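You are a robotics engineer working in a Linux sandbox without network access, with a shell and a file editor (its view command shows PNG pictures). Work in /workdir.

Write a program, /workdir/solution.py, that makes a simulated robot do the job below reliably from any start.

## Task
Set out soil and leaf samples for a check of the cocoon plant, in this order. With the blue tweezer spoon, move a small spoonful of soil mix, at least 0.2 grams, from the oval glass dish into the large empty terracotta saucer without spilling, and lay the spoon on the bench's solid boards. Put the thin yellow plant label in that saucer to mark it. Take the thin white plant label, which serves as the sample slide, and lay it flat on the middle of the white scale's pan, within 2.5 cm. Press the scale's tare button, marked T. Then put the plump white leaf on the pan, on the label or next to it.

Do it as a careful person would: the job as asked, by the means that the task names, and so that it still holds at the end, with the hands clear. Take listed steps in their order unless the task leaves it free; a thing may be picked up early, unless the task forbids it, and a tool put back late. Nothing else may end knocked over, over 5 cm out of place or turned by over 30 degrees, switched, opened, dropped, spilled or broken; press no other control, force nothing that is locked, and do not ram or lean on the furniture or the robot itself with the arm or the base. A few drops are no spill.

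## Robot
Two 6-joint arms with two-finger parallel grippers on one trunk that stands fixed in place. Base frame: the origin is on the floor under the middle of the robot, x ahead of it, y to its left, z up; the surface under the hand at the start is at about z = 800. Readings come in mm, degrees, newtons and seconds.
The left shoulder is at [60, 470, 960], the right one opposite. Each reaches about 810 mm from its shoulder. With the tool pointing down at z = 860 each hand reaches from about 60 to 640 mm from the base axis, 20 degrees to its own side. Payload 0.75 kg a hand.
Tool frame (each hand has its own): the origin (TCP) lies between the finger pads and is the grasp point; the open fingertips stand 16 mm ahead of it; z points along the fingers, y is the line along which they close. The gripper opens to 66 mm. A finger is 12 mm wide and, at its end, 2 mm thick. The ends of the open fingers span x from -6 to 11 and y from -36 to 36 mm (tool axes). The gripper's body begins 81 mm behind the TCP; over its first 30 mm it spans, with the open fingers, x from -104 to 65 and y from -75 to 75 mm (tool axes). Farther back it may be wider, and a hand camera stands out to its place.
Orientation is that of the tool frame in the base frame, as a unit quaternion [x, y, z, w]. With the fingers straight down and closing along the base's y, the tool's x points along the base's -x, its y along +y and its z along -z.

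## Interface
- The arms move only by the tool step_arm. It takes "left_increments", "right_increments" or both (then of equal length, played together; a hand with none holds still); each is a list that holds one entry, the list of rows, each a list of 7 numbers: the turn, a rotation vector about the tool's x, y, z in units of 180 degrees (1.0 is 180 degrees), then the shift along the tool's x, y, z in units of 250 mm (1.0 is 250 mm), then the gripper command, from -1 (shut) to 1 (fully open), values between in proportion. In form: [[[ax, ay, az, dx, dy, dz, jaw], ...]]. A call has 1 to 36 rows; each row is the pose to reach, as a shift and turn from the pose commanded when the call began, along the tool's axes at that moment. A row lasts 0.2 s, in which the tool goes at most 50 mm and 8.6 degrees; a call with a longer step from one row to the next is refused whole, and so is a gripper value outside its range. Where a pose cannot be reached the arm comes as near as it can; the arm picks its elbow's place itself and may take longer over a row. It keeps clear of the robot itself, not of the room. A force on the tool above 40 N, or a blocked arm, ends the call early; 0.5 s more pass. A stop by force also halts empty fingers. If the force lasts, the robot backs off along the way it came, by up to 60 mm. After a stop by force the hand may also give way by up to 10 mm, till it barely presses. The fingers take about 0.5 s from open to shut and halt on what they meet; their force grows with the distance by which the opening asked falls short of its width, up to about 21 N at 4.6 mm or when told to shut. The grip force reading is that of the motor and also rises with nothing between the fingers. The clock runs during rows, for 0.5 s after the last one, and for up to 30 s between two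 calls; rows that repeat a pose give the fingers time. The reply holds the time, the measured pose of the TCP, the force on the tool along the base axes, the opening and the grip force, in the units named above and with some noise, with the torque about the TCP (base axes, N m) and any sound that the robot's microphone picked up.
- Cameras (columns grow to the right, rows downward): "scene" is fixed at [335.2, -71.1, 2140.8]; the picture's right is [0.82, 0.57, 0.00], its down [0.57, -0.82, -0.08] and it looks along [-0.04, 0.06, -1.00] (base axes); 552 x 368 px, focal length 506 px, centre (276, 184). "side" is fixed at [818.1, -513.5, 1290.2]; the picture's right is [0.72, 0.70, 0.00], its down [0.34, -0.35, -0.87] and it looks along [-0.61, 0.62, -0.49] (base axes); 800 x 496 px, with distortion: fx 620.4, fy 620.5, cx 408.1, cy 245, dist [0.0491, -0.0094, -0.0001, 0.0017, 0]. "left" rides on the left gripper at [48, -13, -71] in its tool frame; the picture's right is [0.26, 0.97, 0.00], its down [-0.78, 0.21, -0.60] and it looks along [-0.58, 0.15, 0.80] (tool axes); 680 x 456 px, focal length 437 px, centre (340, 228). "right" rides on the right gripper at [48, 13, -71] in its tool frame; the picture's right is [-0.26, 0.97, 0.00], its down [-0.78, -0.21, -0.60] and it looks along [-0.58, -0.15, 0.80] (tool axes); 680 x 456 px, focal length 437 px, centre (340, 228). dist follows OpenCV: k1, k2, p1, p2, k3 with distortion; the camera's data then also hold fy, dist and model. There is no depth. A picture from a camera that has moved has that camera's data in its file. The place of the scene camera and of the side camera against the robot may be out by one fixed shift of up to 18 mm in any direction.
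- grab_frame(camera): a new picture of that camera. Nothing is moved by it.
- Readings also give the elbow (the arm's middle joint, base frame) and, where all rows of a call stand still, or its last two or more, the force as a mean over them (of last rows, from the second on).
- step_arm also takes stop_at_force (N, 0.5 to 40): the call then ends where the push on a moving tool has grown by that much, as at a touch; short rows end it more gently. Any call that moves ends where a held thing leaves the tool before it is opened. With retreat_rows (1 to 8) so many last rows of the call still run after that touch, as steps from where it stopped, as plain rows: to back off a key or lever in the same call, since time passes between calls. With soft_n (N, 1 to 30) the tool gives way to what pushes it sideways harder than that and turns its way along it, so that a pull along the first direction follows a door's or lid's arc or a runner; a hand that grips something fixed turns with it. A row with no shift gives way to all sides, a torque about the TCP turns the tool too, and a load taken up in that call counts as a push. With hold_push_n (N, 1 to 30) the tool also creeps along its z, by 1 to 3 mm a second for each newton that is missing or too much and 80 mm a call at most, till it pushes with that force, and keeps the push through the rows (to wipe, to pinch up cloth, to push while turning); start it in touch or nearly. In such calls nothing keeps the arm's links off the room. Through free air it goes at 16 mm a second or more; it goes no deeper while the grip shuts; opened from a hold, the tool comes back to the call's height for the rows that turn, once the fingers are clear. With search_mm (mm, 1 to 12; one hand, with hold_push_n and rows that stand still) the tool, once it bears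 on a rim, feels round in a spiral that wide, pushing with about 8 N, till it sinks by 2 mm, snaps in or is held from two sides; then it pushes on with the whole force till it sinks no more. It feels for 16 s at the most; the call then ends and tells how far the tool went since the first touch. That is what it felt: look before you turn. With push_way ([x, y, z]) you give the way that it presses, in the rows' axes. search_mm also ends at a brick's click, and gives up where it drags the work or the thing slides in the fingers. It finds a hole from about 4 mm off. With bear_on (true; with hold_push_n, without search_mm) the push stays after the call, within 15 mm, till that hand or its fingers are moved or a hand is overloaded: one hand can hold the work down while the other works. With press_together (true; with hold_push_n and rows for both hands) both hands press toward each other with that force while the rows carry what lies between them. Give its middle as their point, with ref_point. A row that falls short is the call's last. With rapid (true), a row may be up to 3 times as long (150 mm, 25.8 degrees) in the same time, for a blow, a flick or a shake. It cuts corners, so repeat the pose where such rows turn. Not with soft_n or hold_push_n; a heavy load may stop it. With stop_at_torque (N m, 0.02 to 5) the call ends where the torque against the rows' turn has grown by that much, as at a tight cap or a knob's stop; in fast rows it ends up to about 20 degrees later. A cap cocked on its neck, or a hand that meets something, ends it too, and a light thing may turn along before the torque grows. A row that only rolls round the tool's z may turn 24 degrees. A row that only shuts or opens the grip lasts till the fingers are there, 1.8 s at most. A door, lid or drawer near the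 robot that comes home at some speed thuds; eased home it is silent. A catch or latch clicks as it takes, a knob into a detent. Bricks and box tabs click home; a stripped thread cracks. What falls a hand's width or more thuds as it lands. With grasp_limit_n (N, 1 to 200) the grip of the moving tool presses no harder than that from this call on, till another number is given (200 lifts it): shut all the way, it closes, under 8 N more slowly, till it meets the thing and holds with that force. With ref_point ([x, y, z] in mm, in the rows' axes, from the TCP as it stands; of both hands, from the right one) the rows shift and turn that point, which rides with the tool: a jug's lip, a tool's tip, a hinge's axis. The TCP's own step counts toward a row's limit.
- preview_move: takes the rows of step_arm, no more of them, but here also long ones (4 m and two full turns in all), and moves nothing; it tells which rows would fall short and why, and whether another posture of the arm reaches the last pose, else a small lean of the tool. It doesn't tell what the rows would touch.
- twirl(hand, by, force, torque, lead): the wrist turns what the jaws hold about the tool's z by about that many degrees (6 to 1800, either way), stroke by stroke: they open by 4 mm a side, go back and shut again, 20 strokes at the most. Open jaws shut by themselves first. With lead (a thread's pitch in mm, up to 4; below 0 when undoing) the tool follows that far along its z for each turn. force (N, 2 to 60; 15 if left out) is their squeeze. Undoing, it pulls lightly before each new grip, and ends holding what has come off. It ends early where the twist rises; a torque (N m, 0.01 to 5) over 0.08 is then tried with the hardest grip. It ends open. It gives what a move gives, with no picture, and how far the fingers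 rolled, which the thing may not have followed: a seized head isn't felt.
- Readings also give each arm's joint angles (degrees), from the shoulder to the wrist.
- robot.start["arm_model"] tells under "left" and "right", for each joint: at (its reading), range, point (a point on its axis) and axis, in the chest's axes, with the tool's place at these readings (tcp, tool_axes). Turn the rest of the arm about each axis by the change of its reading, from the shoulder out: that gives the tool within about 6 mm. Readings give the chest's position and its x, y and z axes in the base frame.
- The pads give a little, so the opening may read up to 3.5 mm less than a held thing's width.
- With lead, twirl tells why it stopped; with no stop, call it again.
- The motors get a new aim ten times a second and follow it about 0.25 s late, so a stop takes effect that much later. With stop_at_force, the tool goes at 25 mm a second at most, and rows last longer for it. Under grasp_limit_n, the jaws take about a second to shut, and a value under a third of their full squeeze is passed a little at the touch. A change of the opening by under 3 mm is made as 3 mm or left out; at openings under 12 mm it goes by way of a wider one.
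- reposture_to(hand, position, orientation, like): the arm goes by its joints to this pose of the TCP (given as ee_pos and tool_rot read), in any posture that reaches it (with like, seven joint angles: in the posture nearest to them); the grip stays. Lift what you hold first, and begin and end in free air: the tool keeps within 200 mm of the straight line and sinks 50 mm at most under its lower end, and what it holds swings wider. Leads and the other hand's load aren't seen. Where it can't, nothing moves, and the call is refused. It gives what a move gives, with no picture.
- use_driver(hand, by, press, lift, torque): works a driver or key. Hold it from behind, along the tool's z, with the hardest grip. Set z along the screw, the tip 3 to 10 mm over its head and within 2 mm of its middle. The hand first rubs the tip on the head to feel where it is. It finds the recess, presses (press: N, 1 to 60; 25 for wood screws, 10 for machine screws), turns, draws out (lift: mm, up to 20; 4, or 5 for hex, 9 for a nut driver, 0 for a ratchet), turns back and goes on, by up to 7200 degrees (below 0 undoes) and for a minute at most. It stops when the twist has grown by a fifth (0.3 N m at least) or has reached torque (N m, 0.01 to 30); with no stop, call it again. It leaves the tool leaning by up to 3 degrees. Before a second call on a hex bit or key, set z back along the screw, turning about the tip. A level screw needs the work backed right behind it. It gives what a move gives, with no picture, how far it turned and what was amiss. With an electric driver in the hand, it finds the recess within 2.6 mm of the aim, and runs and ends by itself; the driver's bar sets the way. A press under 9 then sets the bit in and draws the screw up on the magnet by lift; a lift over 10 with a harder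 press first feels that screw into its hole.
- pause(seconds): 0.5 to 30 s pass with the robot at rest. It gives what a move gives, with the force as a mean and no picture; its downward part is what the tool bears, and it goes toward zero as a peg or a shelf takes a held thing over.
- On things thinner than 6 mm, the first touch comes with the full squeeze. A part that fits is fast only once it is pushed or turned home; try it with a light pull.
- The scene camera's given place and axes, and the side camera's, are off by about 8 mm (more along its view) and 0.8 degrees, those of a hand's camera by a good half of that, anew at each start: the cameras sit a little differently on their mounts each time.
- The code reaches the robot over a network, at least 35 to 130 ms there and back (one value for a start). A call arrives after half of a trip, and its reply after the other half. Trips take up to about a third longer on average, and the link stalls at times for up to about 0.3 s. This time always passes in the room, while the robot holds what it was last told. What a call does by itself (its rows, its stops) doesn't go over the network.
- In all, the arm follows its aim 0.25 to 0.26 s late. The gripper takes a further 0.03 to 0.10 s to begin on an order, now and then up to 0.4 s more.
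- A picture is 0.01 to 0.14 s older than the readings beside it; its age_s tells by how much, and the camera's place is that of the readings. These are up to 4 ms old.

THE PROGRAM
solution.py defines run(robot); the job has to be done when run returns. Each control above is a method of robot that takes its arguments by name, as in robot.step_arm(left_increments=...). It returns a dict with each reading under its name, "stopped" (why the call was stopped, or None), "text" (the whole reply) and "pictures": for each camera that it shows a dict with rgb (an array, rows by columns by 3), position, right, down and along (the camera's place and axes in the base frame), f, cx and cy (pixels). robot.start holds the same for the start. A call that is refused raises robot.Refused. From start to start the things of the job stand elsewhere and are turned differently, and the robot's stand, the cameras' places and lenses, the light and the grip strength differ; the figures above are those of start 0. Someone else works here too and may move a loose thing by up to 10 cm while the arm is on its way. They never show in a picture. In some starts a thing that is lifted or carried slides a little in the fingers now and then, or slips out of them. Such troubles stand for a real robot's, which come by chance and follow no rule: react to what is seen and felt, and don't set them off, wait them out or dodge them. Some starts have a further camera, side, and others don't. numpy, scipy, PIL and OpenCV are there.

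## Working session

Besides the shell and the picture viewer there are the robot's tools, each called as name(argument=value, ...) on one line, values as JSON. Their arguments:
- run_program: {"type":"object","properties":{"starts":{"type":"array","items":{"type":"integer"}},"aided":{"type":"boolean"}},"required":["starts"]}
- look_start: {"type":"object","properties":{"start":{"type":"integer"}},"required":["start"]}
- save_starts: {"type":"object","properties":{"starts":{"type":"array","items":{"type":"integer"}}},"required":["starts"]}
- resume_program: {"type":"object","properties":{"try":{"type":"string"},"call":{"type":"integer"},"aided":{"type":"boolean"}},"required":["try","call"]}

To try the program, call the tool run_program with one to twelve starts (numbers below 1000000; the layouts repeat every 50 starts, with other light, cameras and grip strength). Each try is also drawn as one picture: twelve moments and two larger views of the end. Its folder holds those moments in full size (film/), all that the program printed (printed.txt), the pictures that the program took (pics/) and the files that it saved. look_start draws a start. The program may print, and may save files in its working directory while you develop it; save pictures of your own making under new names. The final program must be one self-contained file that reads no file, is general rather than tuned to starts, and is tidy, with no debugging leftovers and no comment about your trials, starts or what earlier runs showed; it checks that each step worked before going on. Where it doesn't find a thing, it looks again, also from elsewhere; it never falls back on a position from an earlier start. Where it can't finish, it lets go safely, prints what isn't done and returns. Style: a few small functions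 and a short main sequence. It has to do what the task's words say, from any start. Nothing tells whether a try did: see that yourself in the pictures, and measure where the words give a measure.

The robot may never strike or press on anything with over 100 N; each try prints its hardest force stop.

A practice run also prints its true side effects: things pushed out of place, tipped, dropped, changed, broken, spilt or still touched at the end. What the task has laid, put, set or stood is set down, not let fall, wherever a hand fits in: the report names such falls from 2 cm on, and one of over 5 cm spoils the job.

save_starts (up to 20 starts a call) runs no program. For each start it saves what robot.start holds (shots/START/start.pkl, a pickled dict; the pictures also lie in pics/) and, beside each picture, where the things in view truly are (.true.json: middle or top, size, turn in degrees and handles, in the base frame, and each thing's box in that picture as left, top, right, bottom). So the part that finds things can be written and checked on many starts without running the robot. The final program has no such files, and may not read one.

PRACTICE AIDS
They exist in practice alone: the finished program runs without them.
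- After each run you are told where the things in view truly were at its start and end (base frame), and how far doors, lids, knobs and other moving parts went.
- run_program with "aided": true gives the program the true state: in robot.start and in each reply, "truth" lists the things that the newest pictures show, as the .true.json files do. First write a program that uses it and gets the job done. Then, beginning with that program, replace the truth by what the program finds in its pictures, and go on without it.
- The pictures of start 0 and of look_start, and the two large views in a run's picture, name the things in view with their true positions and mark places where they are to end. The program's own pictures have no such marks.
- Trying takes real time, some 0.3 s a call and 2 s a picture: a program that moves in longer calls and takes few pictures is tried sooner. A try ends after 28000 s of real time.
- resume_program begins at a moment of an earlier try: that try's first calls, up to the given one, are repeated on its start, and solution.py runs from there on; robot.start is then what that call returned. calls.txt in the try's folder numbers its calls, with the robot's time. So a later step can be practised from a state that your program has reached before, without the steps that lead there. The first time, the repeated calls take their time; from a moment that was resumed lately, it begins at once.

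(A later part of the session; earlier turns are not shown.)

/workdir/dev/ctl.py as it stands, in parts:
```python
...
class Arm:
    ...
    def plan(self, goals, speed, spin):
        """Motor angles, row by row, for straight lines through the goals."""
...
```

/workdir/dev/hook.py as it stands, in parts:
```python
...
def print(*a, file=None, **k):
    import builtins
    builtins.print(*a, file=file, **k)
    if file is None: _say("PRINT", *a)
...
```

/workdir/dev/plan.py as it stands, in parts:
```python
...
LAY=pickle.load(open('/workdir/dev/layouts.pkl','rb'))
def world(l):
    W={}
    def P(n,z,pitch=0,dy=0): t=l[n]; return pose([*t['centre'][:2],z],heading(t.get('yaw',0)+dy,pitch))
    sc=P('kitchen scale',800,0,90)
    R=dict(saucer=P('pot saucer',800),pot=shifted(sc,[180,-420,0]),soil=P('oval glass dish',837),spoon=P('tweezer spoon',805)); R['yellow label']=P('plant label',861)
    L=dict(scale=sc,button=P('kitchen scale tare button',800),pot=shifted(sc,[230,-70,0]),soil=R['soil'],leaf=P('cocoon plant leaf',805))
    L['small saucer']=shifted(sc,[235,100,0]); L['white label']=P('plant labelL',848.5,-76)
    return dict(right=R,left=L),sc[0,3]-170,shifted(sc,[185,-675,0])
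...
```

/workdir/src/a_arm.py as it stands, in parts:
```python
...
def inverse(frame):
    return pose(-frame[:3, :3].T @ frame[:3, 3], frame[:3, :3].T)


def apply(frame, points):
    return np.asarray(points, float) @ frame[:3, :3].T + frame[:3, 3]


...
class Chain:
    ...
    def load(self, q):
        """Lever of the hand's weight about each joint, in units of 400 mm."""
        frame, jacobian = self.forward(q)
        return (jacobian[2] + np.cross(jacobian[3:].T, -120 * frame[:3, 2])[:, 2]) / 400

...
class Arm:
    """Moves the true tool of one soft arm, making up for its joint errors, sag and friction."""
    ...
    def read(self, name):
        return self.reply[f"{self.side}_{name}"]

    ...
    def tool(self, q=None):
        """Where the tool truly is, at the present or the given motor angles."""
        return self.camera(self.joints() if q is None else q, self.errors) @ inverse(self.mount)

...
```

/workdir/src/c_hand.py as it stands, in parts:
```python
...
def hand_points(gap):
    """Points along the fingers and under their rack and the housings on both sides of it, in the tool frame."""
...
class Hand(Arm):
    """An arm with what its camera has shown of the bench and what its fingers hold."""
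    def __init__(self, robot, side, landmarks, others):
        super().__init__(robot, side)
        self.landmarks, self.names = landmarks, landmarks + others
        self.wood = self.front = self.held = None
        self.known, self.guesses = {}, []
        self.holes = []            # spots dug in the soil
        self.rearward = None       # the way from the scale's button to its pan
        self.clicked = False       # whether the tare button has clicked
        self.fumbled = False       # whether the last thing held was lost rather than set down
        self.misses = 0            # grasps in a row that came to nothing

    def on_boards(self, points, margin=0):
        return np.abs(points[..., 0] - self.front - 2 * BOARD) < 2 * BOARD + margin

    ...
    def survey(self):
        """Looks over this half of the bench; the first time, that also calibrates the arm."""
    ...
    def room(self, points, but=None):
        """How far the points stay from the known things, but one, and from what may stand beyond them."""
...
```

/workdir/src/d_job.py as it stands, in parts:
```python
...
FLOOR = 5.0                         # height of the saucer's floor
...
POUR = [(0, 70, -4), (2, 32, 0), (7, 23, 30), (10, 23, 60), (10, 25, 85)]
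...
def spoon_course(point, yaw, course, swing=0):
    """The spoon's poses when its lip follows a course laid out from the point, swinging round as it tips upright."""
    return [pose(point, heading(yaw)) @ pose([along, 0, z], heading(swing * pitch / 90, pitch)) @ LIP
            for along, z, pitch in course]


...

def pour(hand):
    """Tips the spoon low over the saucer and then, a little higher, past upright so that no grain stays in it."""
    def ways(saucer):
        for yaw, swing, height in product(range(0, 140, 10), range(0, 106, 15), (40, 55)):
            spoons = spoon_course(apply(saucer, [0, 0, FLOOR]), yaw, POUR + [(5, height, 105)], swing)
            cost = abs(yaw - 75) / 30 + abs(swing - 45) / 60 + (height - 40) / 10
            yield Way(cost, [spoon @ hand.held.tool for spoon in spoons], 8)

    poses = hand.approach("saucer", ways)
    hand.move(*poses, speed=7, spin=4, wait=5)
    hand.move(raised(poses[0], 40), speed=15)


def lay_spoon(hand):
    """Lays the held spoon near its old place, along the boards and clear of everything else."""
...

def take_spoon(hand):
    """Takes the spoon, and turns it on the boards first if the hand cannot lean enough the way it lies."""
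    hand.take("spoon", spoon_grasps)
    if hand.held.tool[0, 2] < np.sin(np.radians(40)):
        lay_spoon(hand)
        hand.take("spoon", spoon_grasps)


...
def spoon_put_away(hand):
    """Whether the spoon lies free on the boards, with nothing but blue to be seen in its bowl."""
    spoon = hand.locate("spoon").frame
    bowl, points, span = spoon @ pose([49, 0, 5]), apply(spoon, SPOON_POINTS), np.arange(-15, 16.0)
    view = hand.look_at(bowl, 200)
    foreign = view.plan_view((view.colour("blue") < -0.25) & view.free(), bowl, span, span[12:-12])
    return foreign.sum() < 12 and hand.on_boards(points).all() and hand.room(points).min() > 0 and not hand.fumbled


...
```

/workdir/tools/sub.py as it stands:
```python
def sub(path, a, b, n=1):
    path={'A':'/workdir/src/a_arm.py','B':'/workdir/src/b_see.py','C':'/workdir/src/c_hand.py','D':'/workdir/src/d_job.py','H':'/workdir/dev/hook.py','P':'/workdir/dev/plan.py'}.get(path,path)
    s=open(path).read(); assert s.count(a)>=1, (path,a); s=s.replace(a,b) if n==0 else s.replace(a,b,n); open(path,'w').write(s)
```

View /workdir/view/a.png

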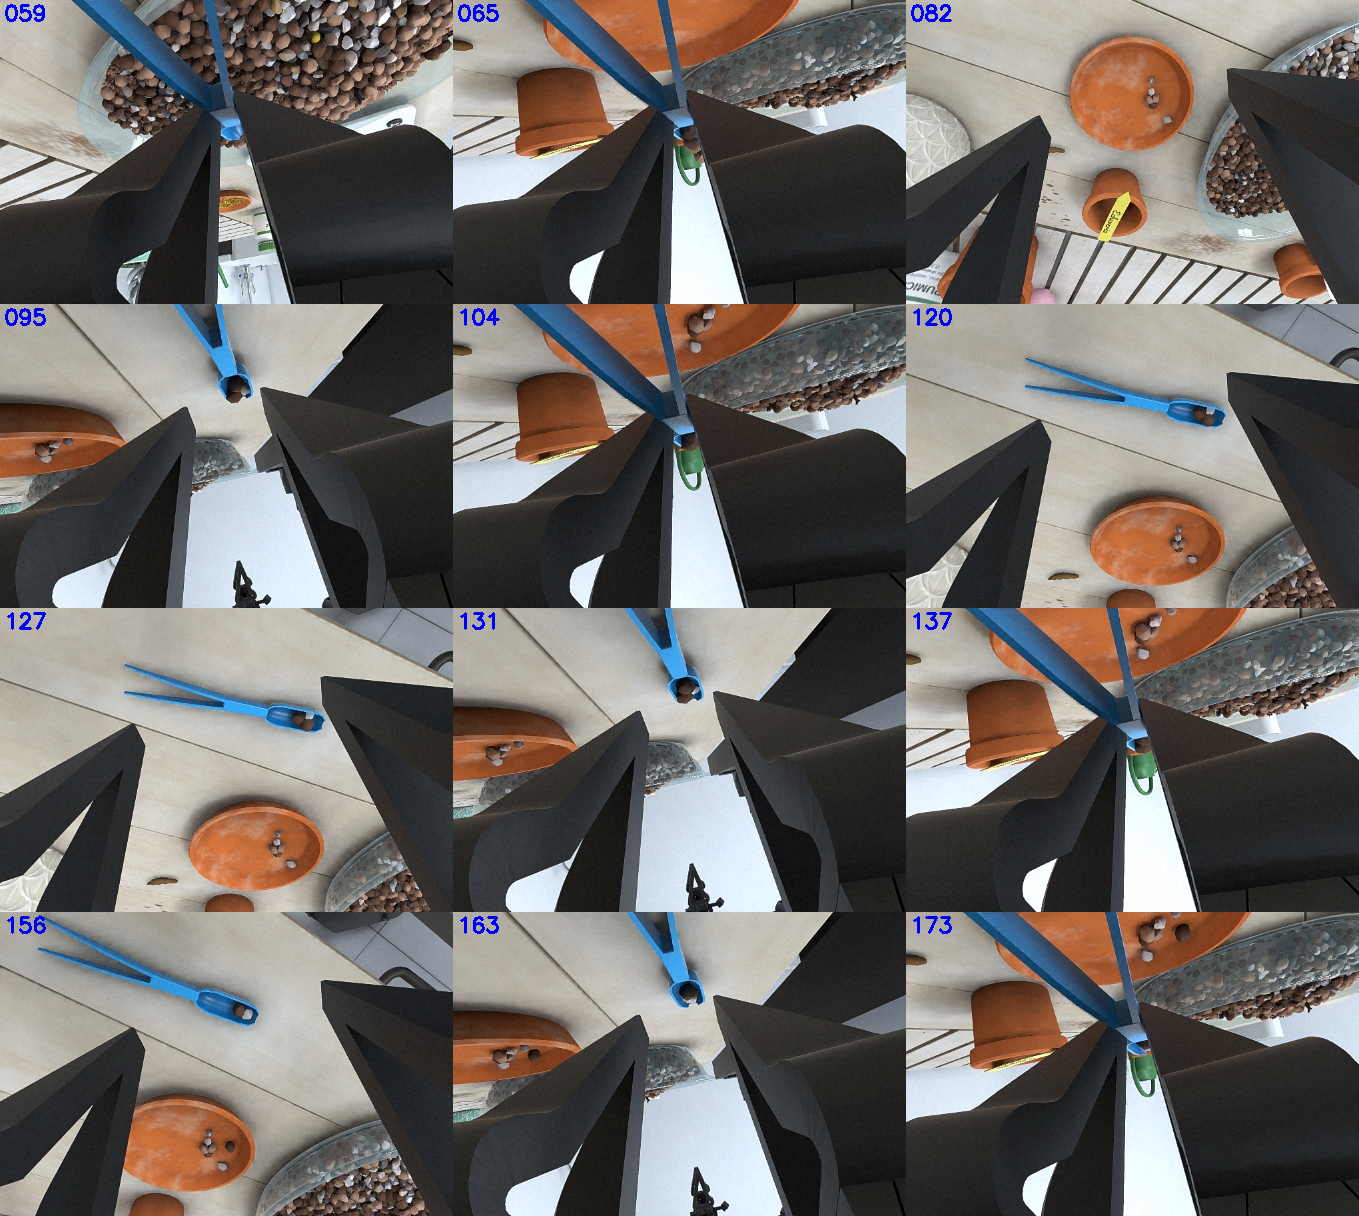

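View /workdir/view/b.png

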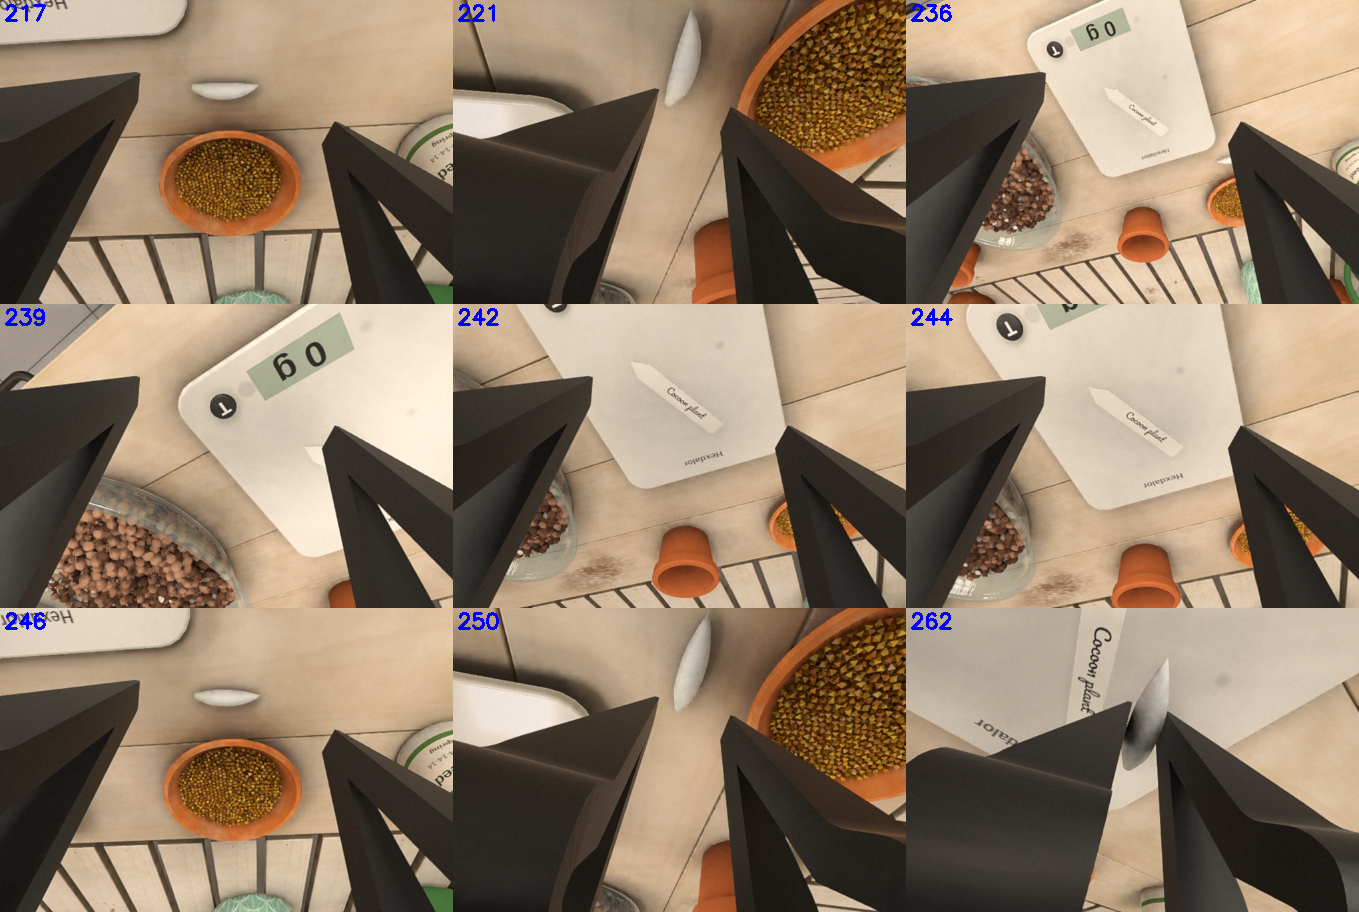

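```bash
cd /workdir && cp solution.py old/solution_038.py && cat dev/plan.py | cut -c1-220 && cat tools/planall.sh
```

```text
# offline: runs the job's motion planning on all layouts with perfect perception
import pickle,sys,time,types
exec(''.join(open('/workdir/src/'+f).read() for f in ('a_arm.py','b_see.py','c_hand.py','d_job.py')))
np.set_printoptions(precision=1,suppress=True,linewidth=200)
LAY=pickle.load(open('/workdir/dev/layouts.pkl','rb'))
def world(l):
    W={}
    def P(n,z,pitch=0,dy=0): t=l[n]; return pose([*t['centre'][:2],z],heading(t.get('yaw',0)+dy,pitch))
    sc=P('kitchen scale',800,0,90)
    R=dict(saucer=P('pot saucer',800),pot=shifted(sc,[180,-420,0]),soil=P('oval glass dish',837),spoon=P('tweezer spoon',805)); R['yellow label']=P('plant label',861)
    L=dict(scale=sc,button=P('kitchen scale tare button',800),pot=shifted(sc,[230,-70,0]),soil=R['soil'],leaf=P('cocoon plant leaf',805))
    L['small saucer']=shifted(sc,[235,100,0]); L['white label']=P('plant labelL',848.5,-76)
    return dict(right=R,left=L),sc[0,3]-170,shifted(sc,[185,-675,0])
class FV:
    def __init__(s,h): s.h=h
    def track(s,n,f,*a,**k): return Sighting(n,f,1,None,s)
    def find(s,n,height=None): return [Sighting(n,s.h.known[n if height is None else 'saucer'],1,None,s)]
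def send(self,aims,**o):
    for q in aims:
        T=self.tool(q); P=apply(T,hand_points(self.opening if self.opening else 10))
        if self.known:
            r=self.room(P); k=r.argmin()
            if r[k]<STAT.get(STEP[0],(1e9,))[0]: STAT[STEP[0]]=(r[k],)
        c=np.maximum(np.linalg.norm(P[:,:2]-CREAM[:2,3],axis=1)-60,P[:,2]-917).min(); STAT['cream']=min(STAT.get('cream',(1e9,)),(c,STEP[0],ROWS[0]))
        STAT['q5']=min(STAT.get('q5',(1e9,)),(abs(np.degrees(q[4])),STEP[0],ROWS[0])); STAT['q3']=min(STAT.get('q3',(1e9,)),(np.degrees(q[2]),STEP[0],ROWS[0]))
    self.aim=aims[-1]; ROWS[0]+=len(aims); return 'click'
Arm.send=send; Arm.anchor=lambda s:None; Arm.settle=lambda *a:None
_j=Arm.joints
Arm.joints=lambda s: s.aim if hasattr(s,'aim') else _j(s)
_r=Arm.read
Arm.read=lambda s,n: ({'spoon':7,'leaf':10}.get(s.held.name,16) if s.held else s.opening) if n=='finger_gap' else _r(s,n)
Hand.look=lambda s:FV(s)
_s=Hand.survey
Hand.sight=lambda s,v,n:[Sighting(k,f,1,None,None) for k,f in W[s.side].items()]
def cal(s,v): s.front=FRONT
Hand.calibrate=cal
GR=[0]; marks=[0]; DONE={}
def granules(h): h.locate('saucer'); return np.random.rand(200,3)*8+[0,25,0]
def fake(name,look):
    def f(h):
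        look(h); DONE[name]=DONE.get(name,0)+1; return DONE[name]>1 or name=='spoon_put_away'
    f.__name__=name; globals()[name]=f
def pan(h):
    h.rearward=h.locate('scale').frame[:3,3]-h.locate('button').frame[:3,3]; h.look_at(pan_of(h,h.known['scale']),260)
fake('enough_soil',granules); fake('spoon_put_away',lambda h:h.look_at(h.locate('spoon').frame@pose([49,0,5]),200)); fake('saucer_marked',granules); fake('slide_laid',pan); fake('leaf_added',pan)
_c=Hand.choose
def choose(s,w,*a):
    w=list(w); o=_c(s,w,*a); z=o.poses[-1][:3,2]; WAYS.append('%.1f'%o.cost); return o
Hand.choose=choose
_g=Hand.go
def go(s,goal,*a,**k):
    if s.held:
        e=s.route(goal); WAYS.append('[%s %s]'%(s.held.name[0],'/'.join('%.0f'%((f@inverse(s.held.tool))[2,3]-800) for f in (*e,goal))))
    return _g(s,goal,*a,**k)
Hand.go=go
_a=attempt
def attempt(h,d,step):
    STEP[0]=step.__name__; return _a(h,d,step)
STEP=['']
if __name__=='__main__':
  for i in map(int,sys.argv[1:]) if sys.argv[1:] else range(50):
    st=pickle.load(open(f'/workdir/shots/{i}/start.pkl','rb'))
    W,FRONT,CREAM=world(LAY[i]); STAT={}; ROWS=[0]; WAYS=[]; DONE.clear(); t=time.time()
    print(i,end=' ')
    try: run(types.SimpleNamespace(start=st,Refused=KeyError))
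    except Trouble as e: print('EXC',e)
    print('   ',' '.join('%s %.0f'%(k.split('_')[-1],v[0]) for k,v in STAT.items()),'| ways',' '.join(WAYS),'| rows',ROWS[0],'%.0fs'%(time.time()-t))
cd /workdir; (python3 dev/plan.py $(seq 0 24) > /tmp/p1.txt 2>&1 &  python3 dev/plan.py $(seq 25 49) > /tmp/p2.txt 2>&1; wait); cat /tmp/p1.txt /tmp/p2.txt | tr -d '\n' | sed -E 's/([0-9]s)([0-9]+ )/\1\n\2/g' | sed -e 's/All done.   //' -e "s/'//g" -e 's/move_soil/ms/g' -e 's/mark_saucer/mk/' -e 's/ | rows.*//' -e 's/ away [0-9]* saucer -14 slide 0 tare -1//' | cut -c1-200 > /tmp/p.txt
```

```bash
cd /workdir && cat > /tmp/e3.py <<'E'
exec(open('/workdir/tools/sub.py').read())
sub('D','''def pour(hand):
    """Tips the spoon low over the saucer and then, a little higher, past upright so that no grain stays in it."""
    def ways(saucer):
        for yaw, swing, height in product(range(0, 140, 10), range(0, 106, 15), (40, 55)):
            spoons = spoon_course(apply(saucer, [0, 0, FLOOR]), yaw, POUR + [(5, height, 105)], swing)
            cost = abs(yaw - 75) / 30 + abs(swing - 45) / 60 + (height - 40) / 10
''','''def pour(hand, pitches=(105,)):
    """Tips the spoon low over the saucer and then, a little higher, past upright to the greatest pitch it can."""
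    def ways(saucer):
        for yaw, swing, height, pitch in product(range(0, 140, 10), range(0, 106, 15), (40, 55), pitches):
            spoons = spoon_course(apply(saucer, [0, 0, FLOOR]), yaw, POUR + [(5, height, pitch)], swing)
            cost = abs(yaw - 75) / 30 + abs(swing - 45) / 60 + (height - 40) / 10 + (max(pitches) - pitch) / 3
''')
sub('D','''    """Whether the spoon lies free on the boards, with nothing but blue to be seen in its bowl."""''',
'''    """Whether the spoon lies free on the boards, with only blue to be seen in its bowl unless a grain is stuck fast."""''')
sub('D','''    return foreign.sum() < 12 and hand.on_boards(points).all() and hand.room(points).min() > 0 and not hand.fumbled
''','''    emptied = foreign.sum() < 12 or hand.emptyings > 4
    return emptied and hand.on_boards(points).all() and hand.room(points).min() > 0 and not hand.fumbled
''')
sub('D','''    take_spoon(hand)
    pour(hand)
    lay_spoon(hand)
''','''    hand.emptyings += 1
    take_spoon(hand)
    pour(hand, (105, 113, 121))
    lay_spoon(hand)
''')
sub('C','''        self.holes = []            # spots dug in the soil
''','''        self.holes = []            # spots dug in the soil
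        self.emptyings = 0         # how often the spoon was taken up again to empty it
''')
E
python3 /tmp/e3.py; awk 'length>120' src/*.py; cat > dev/plan3.py <<'E'
__name__='x'; exec(open('/workdir/dev/plan.py').read())
for i in map(int,sys.argv[1:]):
    st=pickle.load(open(f'/workdir/shots/{i}/start.pkl','rb'))
    W,FRONT,CREAM=world(LAY[i]); STAT={}; ROWS=[0]; WAYS=[]; t=time.time()
    h=Hand(types.SimpleNamespace(start=st,Refused=KeyError),'right',[],[]); h.survey(); take_spoon(h); lay_spoon(h); take_spoon(h); STAT={}; WAYS=[]
    log=[]; s0=Arm.send
    def s1(self,aims,**o): log.extend(aims); return s0(self,aims,**o)
    Arm.send=s1; pour(h,(105,113,121)); Arm.send=s0
    T=[h.tool(q) for q in log]; S=[x@inverse(h.held.tool) for x in T]
    k=int(np.argmin([s[2,2] for s in S])); w=apply(T[k],h.chain.wrist)
    P=np.concatenate([apply(x,hand_points(8)) for x in T])
    Wr=np.array([apply(x,h.chain.wrist*f) for x in T for f in(.7,1)])
    c=np.maximum(np.linalg.norm(Wr[:,:2]-CREAM[:2,3],axis=1)-60,Wr[:,2]-917).min()
    print(i,'pitch %.0f lip h %.0f'%(np.degrees(np.arccos(S[k][2,2])),apply(S[k],[71,0,0])[2]-805),'low %.0f room %.0f wrist room %.0f cream %.0f/%.0f'%(P[:,2].min(),h.room(P,'saucer').min(),h.room(Wr).min(),STAT['cream'][0],c),'q5 %.0f q3 %.0f'%(STAT['q5'][0],STAT['q3'][0]),WAYS[0],'%.0fs'%(time.time()-t),flush=True)
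E
(python3 dev/plan3.py $(seq 0 2 48) > /tmp/q1.txt 2>&1 & python3 dev/plan3.py $(seq 1 2 49) > /tmp/q2.txt 2>&1; wait); cat /tmp/q1.txt /tmp/q2.txt | sort -n
```

```text
0 pitch 121 lip h 40 low 827 room -2 wrist room 73 cream 60/105 q5 32 q3 76 0.4 1s
1 pitch 121 lip h 40 low 827 room 20 wrist room 88 cream 30/106 q5 35 q3 100 0.2 1s
2 pitch 121 lip h 40 low 827 room 8 wrist room 81 cream 42/107 q5 28 q3 83 0.4 1s
3 pitch 121 lip h 40 low 827 room 2 wrist room 74 cream 67/107 q5 31 q3 86 0.4 1s
4 pitch 121 lip h 40 low 827 room 10 wrist room 83 cream 48/113 q5 27 q3 84 0.4 1s
5 pitch 121 lip h 40 low 827 room -2 wrist room 73 cream 60/104 q5 31 q3 87 0.4 1s
6 pitch 121 lip h 40 low 827 room -2 wrist room 73 cream 60/104 q5 30 q3 95 0.4 1s
7 pitch 121 lip h 40 low 827 room -2 wrist room 73 cream 60/105 q5 31 q3 87 0.4 1s
8 pitch 121 lip h 40 low 827 room 12 wrist room 86 cream 64/123 q5 29 q3 99 0.4 1s
9 pitch 121 lip h 40 low 827 room -2 wrist room 73 cream 60/105 q5 31 q3 87 0.4 1s
10 pitch 121 lip h 40 low 827 room 7 wrist room 81 cream 41/105 q5 29 q3 93 0.4 1s
11 pitch 121 lip h 40 low 827 room 11 wrist room 88 cream 78/137 q5 27 q3 96 0.4 1s
12 pitch 121 lip h 40 low 827 room -2 wrist room 73 cream 60/104 q5 32 q3 76 0.4 1s
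13 pitch 121 lip h 40 low 827 room -2 wrist room 73 cream 60/104 q5 31 q3 87 0.4 1s
14 pitch 121 lip h 40 low 827 room -2 wrist room 73 cream 60/105 q5 31 q3 87 0.4 1s
15 pitch 121 lip h 40 low 827 room -2 wrist room 73 cream 60/105 q5 30 q3 95 0.4 1s
16 pitch 121 lip h 40 low 827 room -2 wrist room 73 cream 60/104 q5 32 q3 82 0.4 1s
17 pitch 121 lip h 40 low 827 room -2 wrist room 73 cream 60/105 q5 35 q3 74 0.4 1s
18 pitch 121 lip h 40 low 827 room -2 wrist room 73 cream 60/105 q5 35 q3 74 0.4 1s
19 pitch 121 lip h 40 low 827 room -3 wrist room 73 cream 45/100 q5 34 q3 78 0.4 1s
20 pitch 121 lip h 40 low 827 room -0 wrist room 76 cream 27/92 q5 38 q3 94 0.2 1s
21 pitch 121 lip h 40 low 827 room 4 wrist room 81 cream 72/123 q5 32 q3 72 0.4 1s
22 pitch 121 lip h 40 low 827 room 9 wrist room 84 cream 39/105 q5 37 q3 105 0.2 1s
23 pitch 121 lip h 40 low 827 room 5 wrist room 77 cream 41/104 q5 32 q3 84 0.4 1s
24 pitch 121 lip h 40 low 827 room 6 wrist room 81 cream 49/112 q5 32 q3 78 0.4 1s
25 pitch 121 lip h 40 low 827 room 5 wrist room 81 cream 72/123 q5 31 q3 58 0.4 1s
26 pitch 121 lip h 40 low 827 room -5 wrist room 67 cream 58/100 q5 32 q3 84 0.4 1s
27 pitch 121 lip h 40 low 827 room -2 wrist room 73 cream 60/104 q5 31 q3 86 0.4 1s
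28 pitch 121 lip h 40 low 827 room 6 wrist room 81 cream 40/105 q5 29 q3 99 0.4 1s
29 pitch 121 lip h 40 low 827 room -2 wrist room 73 cream 60/104 q5 30 q3 95 0.4 1s
30 pitch 121 lip h 40 low 827 room -2 wrist room 73 cream 60/105 q5 32 q3 76 0.4 1s
31 pitch 121 lip h 40 low 827 room 1 wrist room 75 cream 44/106 q5 30 q3 86 0.4 1s
32 pitch 121 lip h 40 low 827 room 2 wrist room 77 cream 43/106 q5 33 q3 65 0.4 1s
33 pitch 121 lip h 40 low 827 room -2 wrist room 73 cream 60/105 q5 32 q3 76 0.4 1s
34 pitch 121 lip h 40 low 827 room 10 wrist room 88 cream 77/135 q5 30 q3 83 0.4 1s
35 pitch 121 lip h 40 low 827 room -2 wrist room 73 cream 60/104 q5 30 q3 95 0.4 1s
36 pitch 121 lip h 40 low 827 room 14 wrist room 88 cream 63/128 q5 28 q3 96 0.4 1s
37 pitch 121 lip h 40 low 827 room -2 wrist room 73 cream 60/105 q5 36 q3 62 0.4 1s
38 pitch 121 lip h 40 low 827 room -2 wrist room 73 cream 60/104 q5 32 q3 76 0.4 1s
39 pitch 121 lip h 40 low 827 room -2 wrist room 73 cream 60/104 q5 31 q3 86 0.4 1s
40 pitch 121 lip h 40 low 827 room -2 wrist room 73 cream 60/105 q5 31 q3 87 0.4 1s
41 pitch 121 lip h 40 low 827 room 1 wrist room 73 cream 60/106 q5 31 q3 88 0.4 1s
42 pitch 121 lip h 40 low 827 room -2 wrist room 73 cream 60/105 q5 31 q3 87 0.4 1s
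43 pitch 121 lip h 40 low 827 room -4 wrist room 72 cream 49/100 q5 30 q3 97 0.4 1s
44 pitch 121 lip h 40 low 827 room -2 wrist room 73 cream 60/105 q5 31 q3 87 0.4 1s
45 pitch 121 lip h 40 low 827 room -2 wrist room 73 cream 60/105 q5 30 q3 95 0.4 1s
46 pitch 121 lip h 40 low 827 room 5 wrist room 81 cream 40/104 q5 29 q3 92 0.4 1s
47 pitch 121 lip h 40 low 827 room -2 wrist room 73 cream 60/104 q5 35 q3 73 0.4 1s
48 pitch 121 lip h 40 low 827 room -2 wrist room 73 cream 60/105 q5 31 q3 87 0.4 1s
49 pitch 121 lip h 40 low 827 room 12 wrist room 88 cream 59/123 q5 31 q3 83 0.4 1s
```

```bash
cd /workdir && cat > /tmp/p4.py <<'E'
__name__='x'; exec(open('/workdir/dev/plan.py').read())
for i in (0,26,19):
  for pitches in((105,),(105,113,121)):
    st=pickle.load(open(f'/workdir/shots/{i}/start.pkl','rb'))
    W,FRONT,CREAM=world(LAY[i]); STAT={}; ROWS=[0]; WAYS=[]
    h=Hand(types.SimpleNamespace(start=st,Refused=KeyError),'right',[],[]); h.survey(); take_spoon(h); lay_spoon(h); take_spoon(h)
    log=[]; s0=Arm.send
    def s1(self,aims,**o): log.append(aims); return s0(self,aims,**o)
    Arm.send=s1; pour(h,pitches); Arm.send=s0
    for aims in log[-2:]:
        r=[h.room(apply(h.tool(q),hand_points(8)),'saucer').min() for q in aims]; k=int(np.argmin(r)); S=h.tool(aims[k])@inverse(h.held.tool)
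        print(i,pitches,'min %.0f at %d/%d pitch %.0f'%(r[k],k,len(r),np.degrees(np.arccos(S[2,2]))),end=' | ')
    print()
E
python3 /tmp/p4.py
```

```text
0 (105,) min 12 at 17/54 pitch 28 | 0 (105,) min 27 at 0/28 pitch 103 | 
0 (105, 113, 121) min -2 at 14/65 pitch 20 | 0 (105, 113, 121) min 13 at 5/33 pitch 108 | 
26 (105,) min 8 at 16/54 pitch 27 | 26 (105,) min 27 at 0/28 pitch 103 | 
26 (105, 113, 121) min -5 at 13/65 pitch 17 | 26 (105, 113, 121) min 8 at 4/33 pitch 110 | 
19 (105,) min 11 at 17/54 pitch 28 | 19 (105,) min 27 at 0/28 pitch 103 | 
19 (105, 113, 121) min -3 at 14/65 pitch 20 | 19 (105, 113, 121) min 24 at 6/33 pitch 104 | 
```

```bash
cd /workdir && md5sum solution.py old/solution_038.py && wc -l solution.py && diff -r src old/src_0800; awk 'length>120' solution.py | wc -l; python3 -m pyflakes solution.py 2>&1 | head
```

```text
91c4c6e0aa0723778d9bffa8069b072d  solution.py
91c4c6e0aa0723778d9bffa8069b072d  old/solution_038.py
1245 solution.py
diff -r src/c_hand.py old/src_0800/c_hand.py
44d43
<         self.emptyings = 0         # how often the spoon was taken up again to empty it
diff -r src/d_job.py old/src_0800/d_job.py
61,62c61,62
< def pour(hand, pitches=(105,)):
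<     """Tips the spoon low over the saucer and then, a little higher, past upright to the greatest pitch it can."""
---
> def pour(hand):
>     """Tips the spoon low over the saucer and then, a little higher, past upright so that no grain stays in it."""
64,66c64,66
<         for yaw, swing, height, pitch in product(range(0, 140, 10), range(0, 106, 15), (40, 55), pitches):
<             spoons = spoon_course(apply(saucer, [0, 0, FLOOR]), yaw, POUR + [(5, height, pitch)], swing)
<             cost = abs(yaw - 75) / 30 + abs(swing - 45) / 60 + (height - 40) / 10 + (max(pitches) - pitch) / 3
---
>         for yaw, swing, height in product(range(0, 140, 10), range(0, 106, 15), (40, 55)):
>             spoons = spoon_course(apply(saucer, [0, 0, FLOOR]), yaw, POUR + [(5, height, 105)], swing)
>             cost = abs(yaw - 75) / 30 + abs(swing - 45) / 60 + (height - 40) / 10
121c121
<     """Whether the spoon lies free on the boards, with only blue to be seen in its bowl unless a grain is stuck fast."""
---
>     """Whether the spoon lies free on the boards, with nothing but blue to be seen in its bowl."""
126,127c126
<     emptied = foreign.sum() < 12 or hand.emptyings > 4
<     return emptied and hand.on_boards(points).all() and hand.room(points).min() > 0 and not hand.fumbled
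---
>     return foreign.sum() < 12 and hand.on_boards(points).all() and hand.room(points).min() > 0 and not hand.fumbled
131d129
<     hand.emptyings += 1
133c131
<     pour(hand, (105, 113, 121))
---
>     pour(hand)
0
python3.13: No module named pyflakes
```

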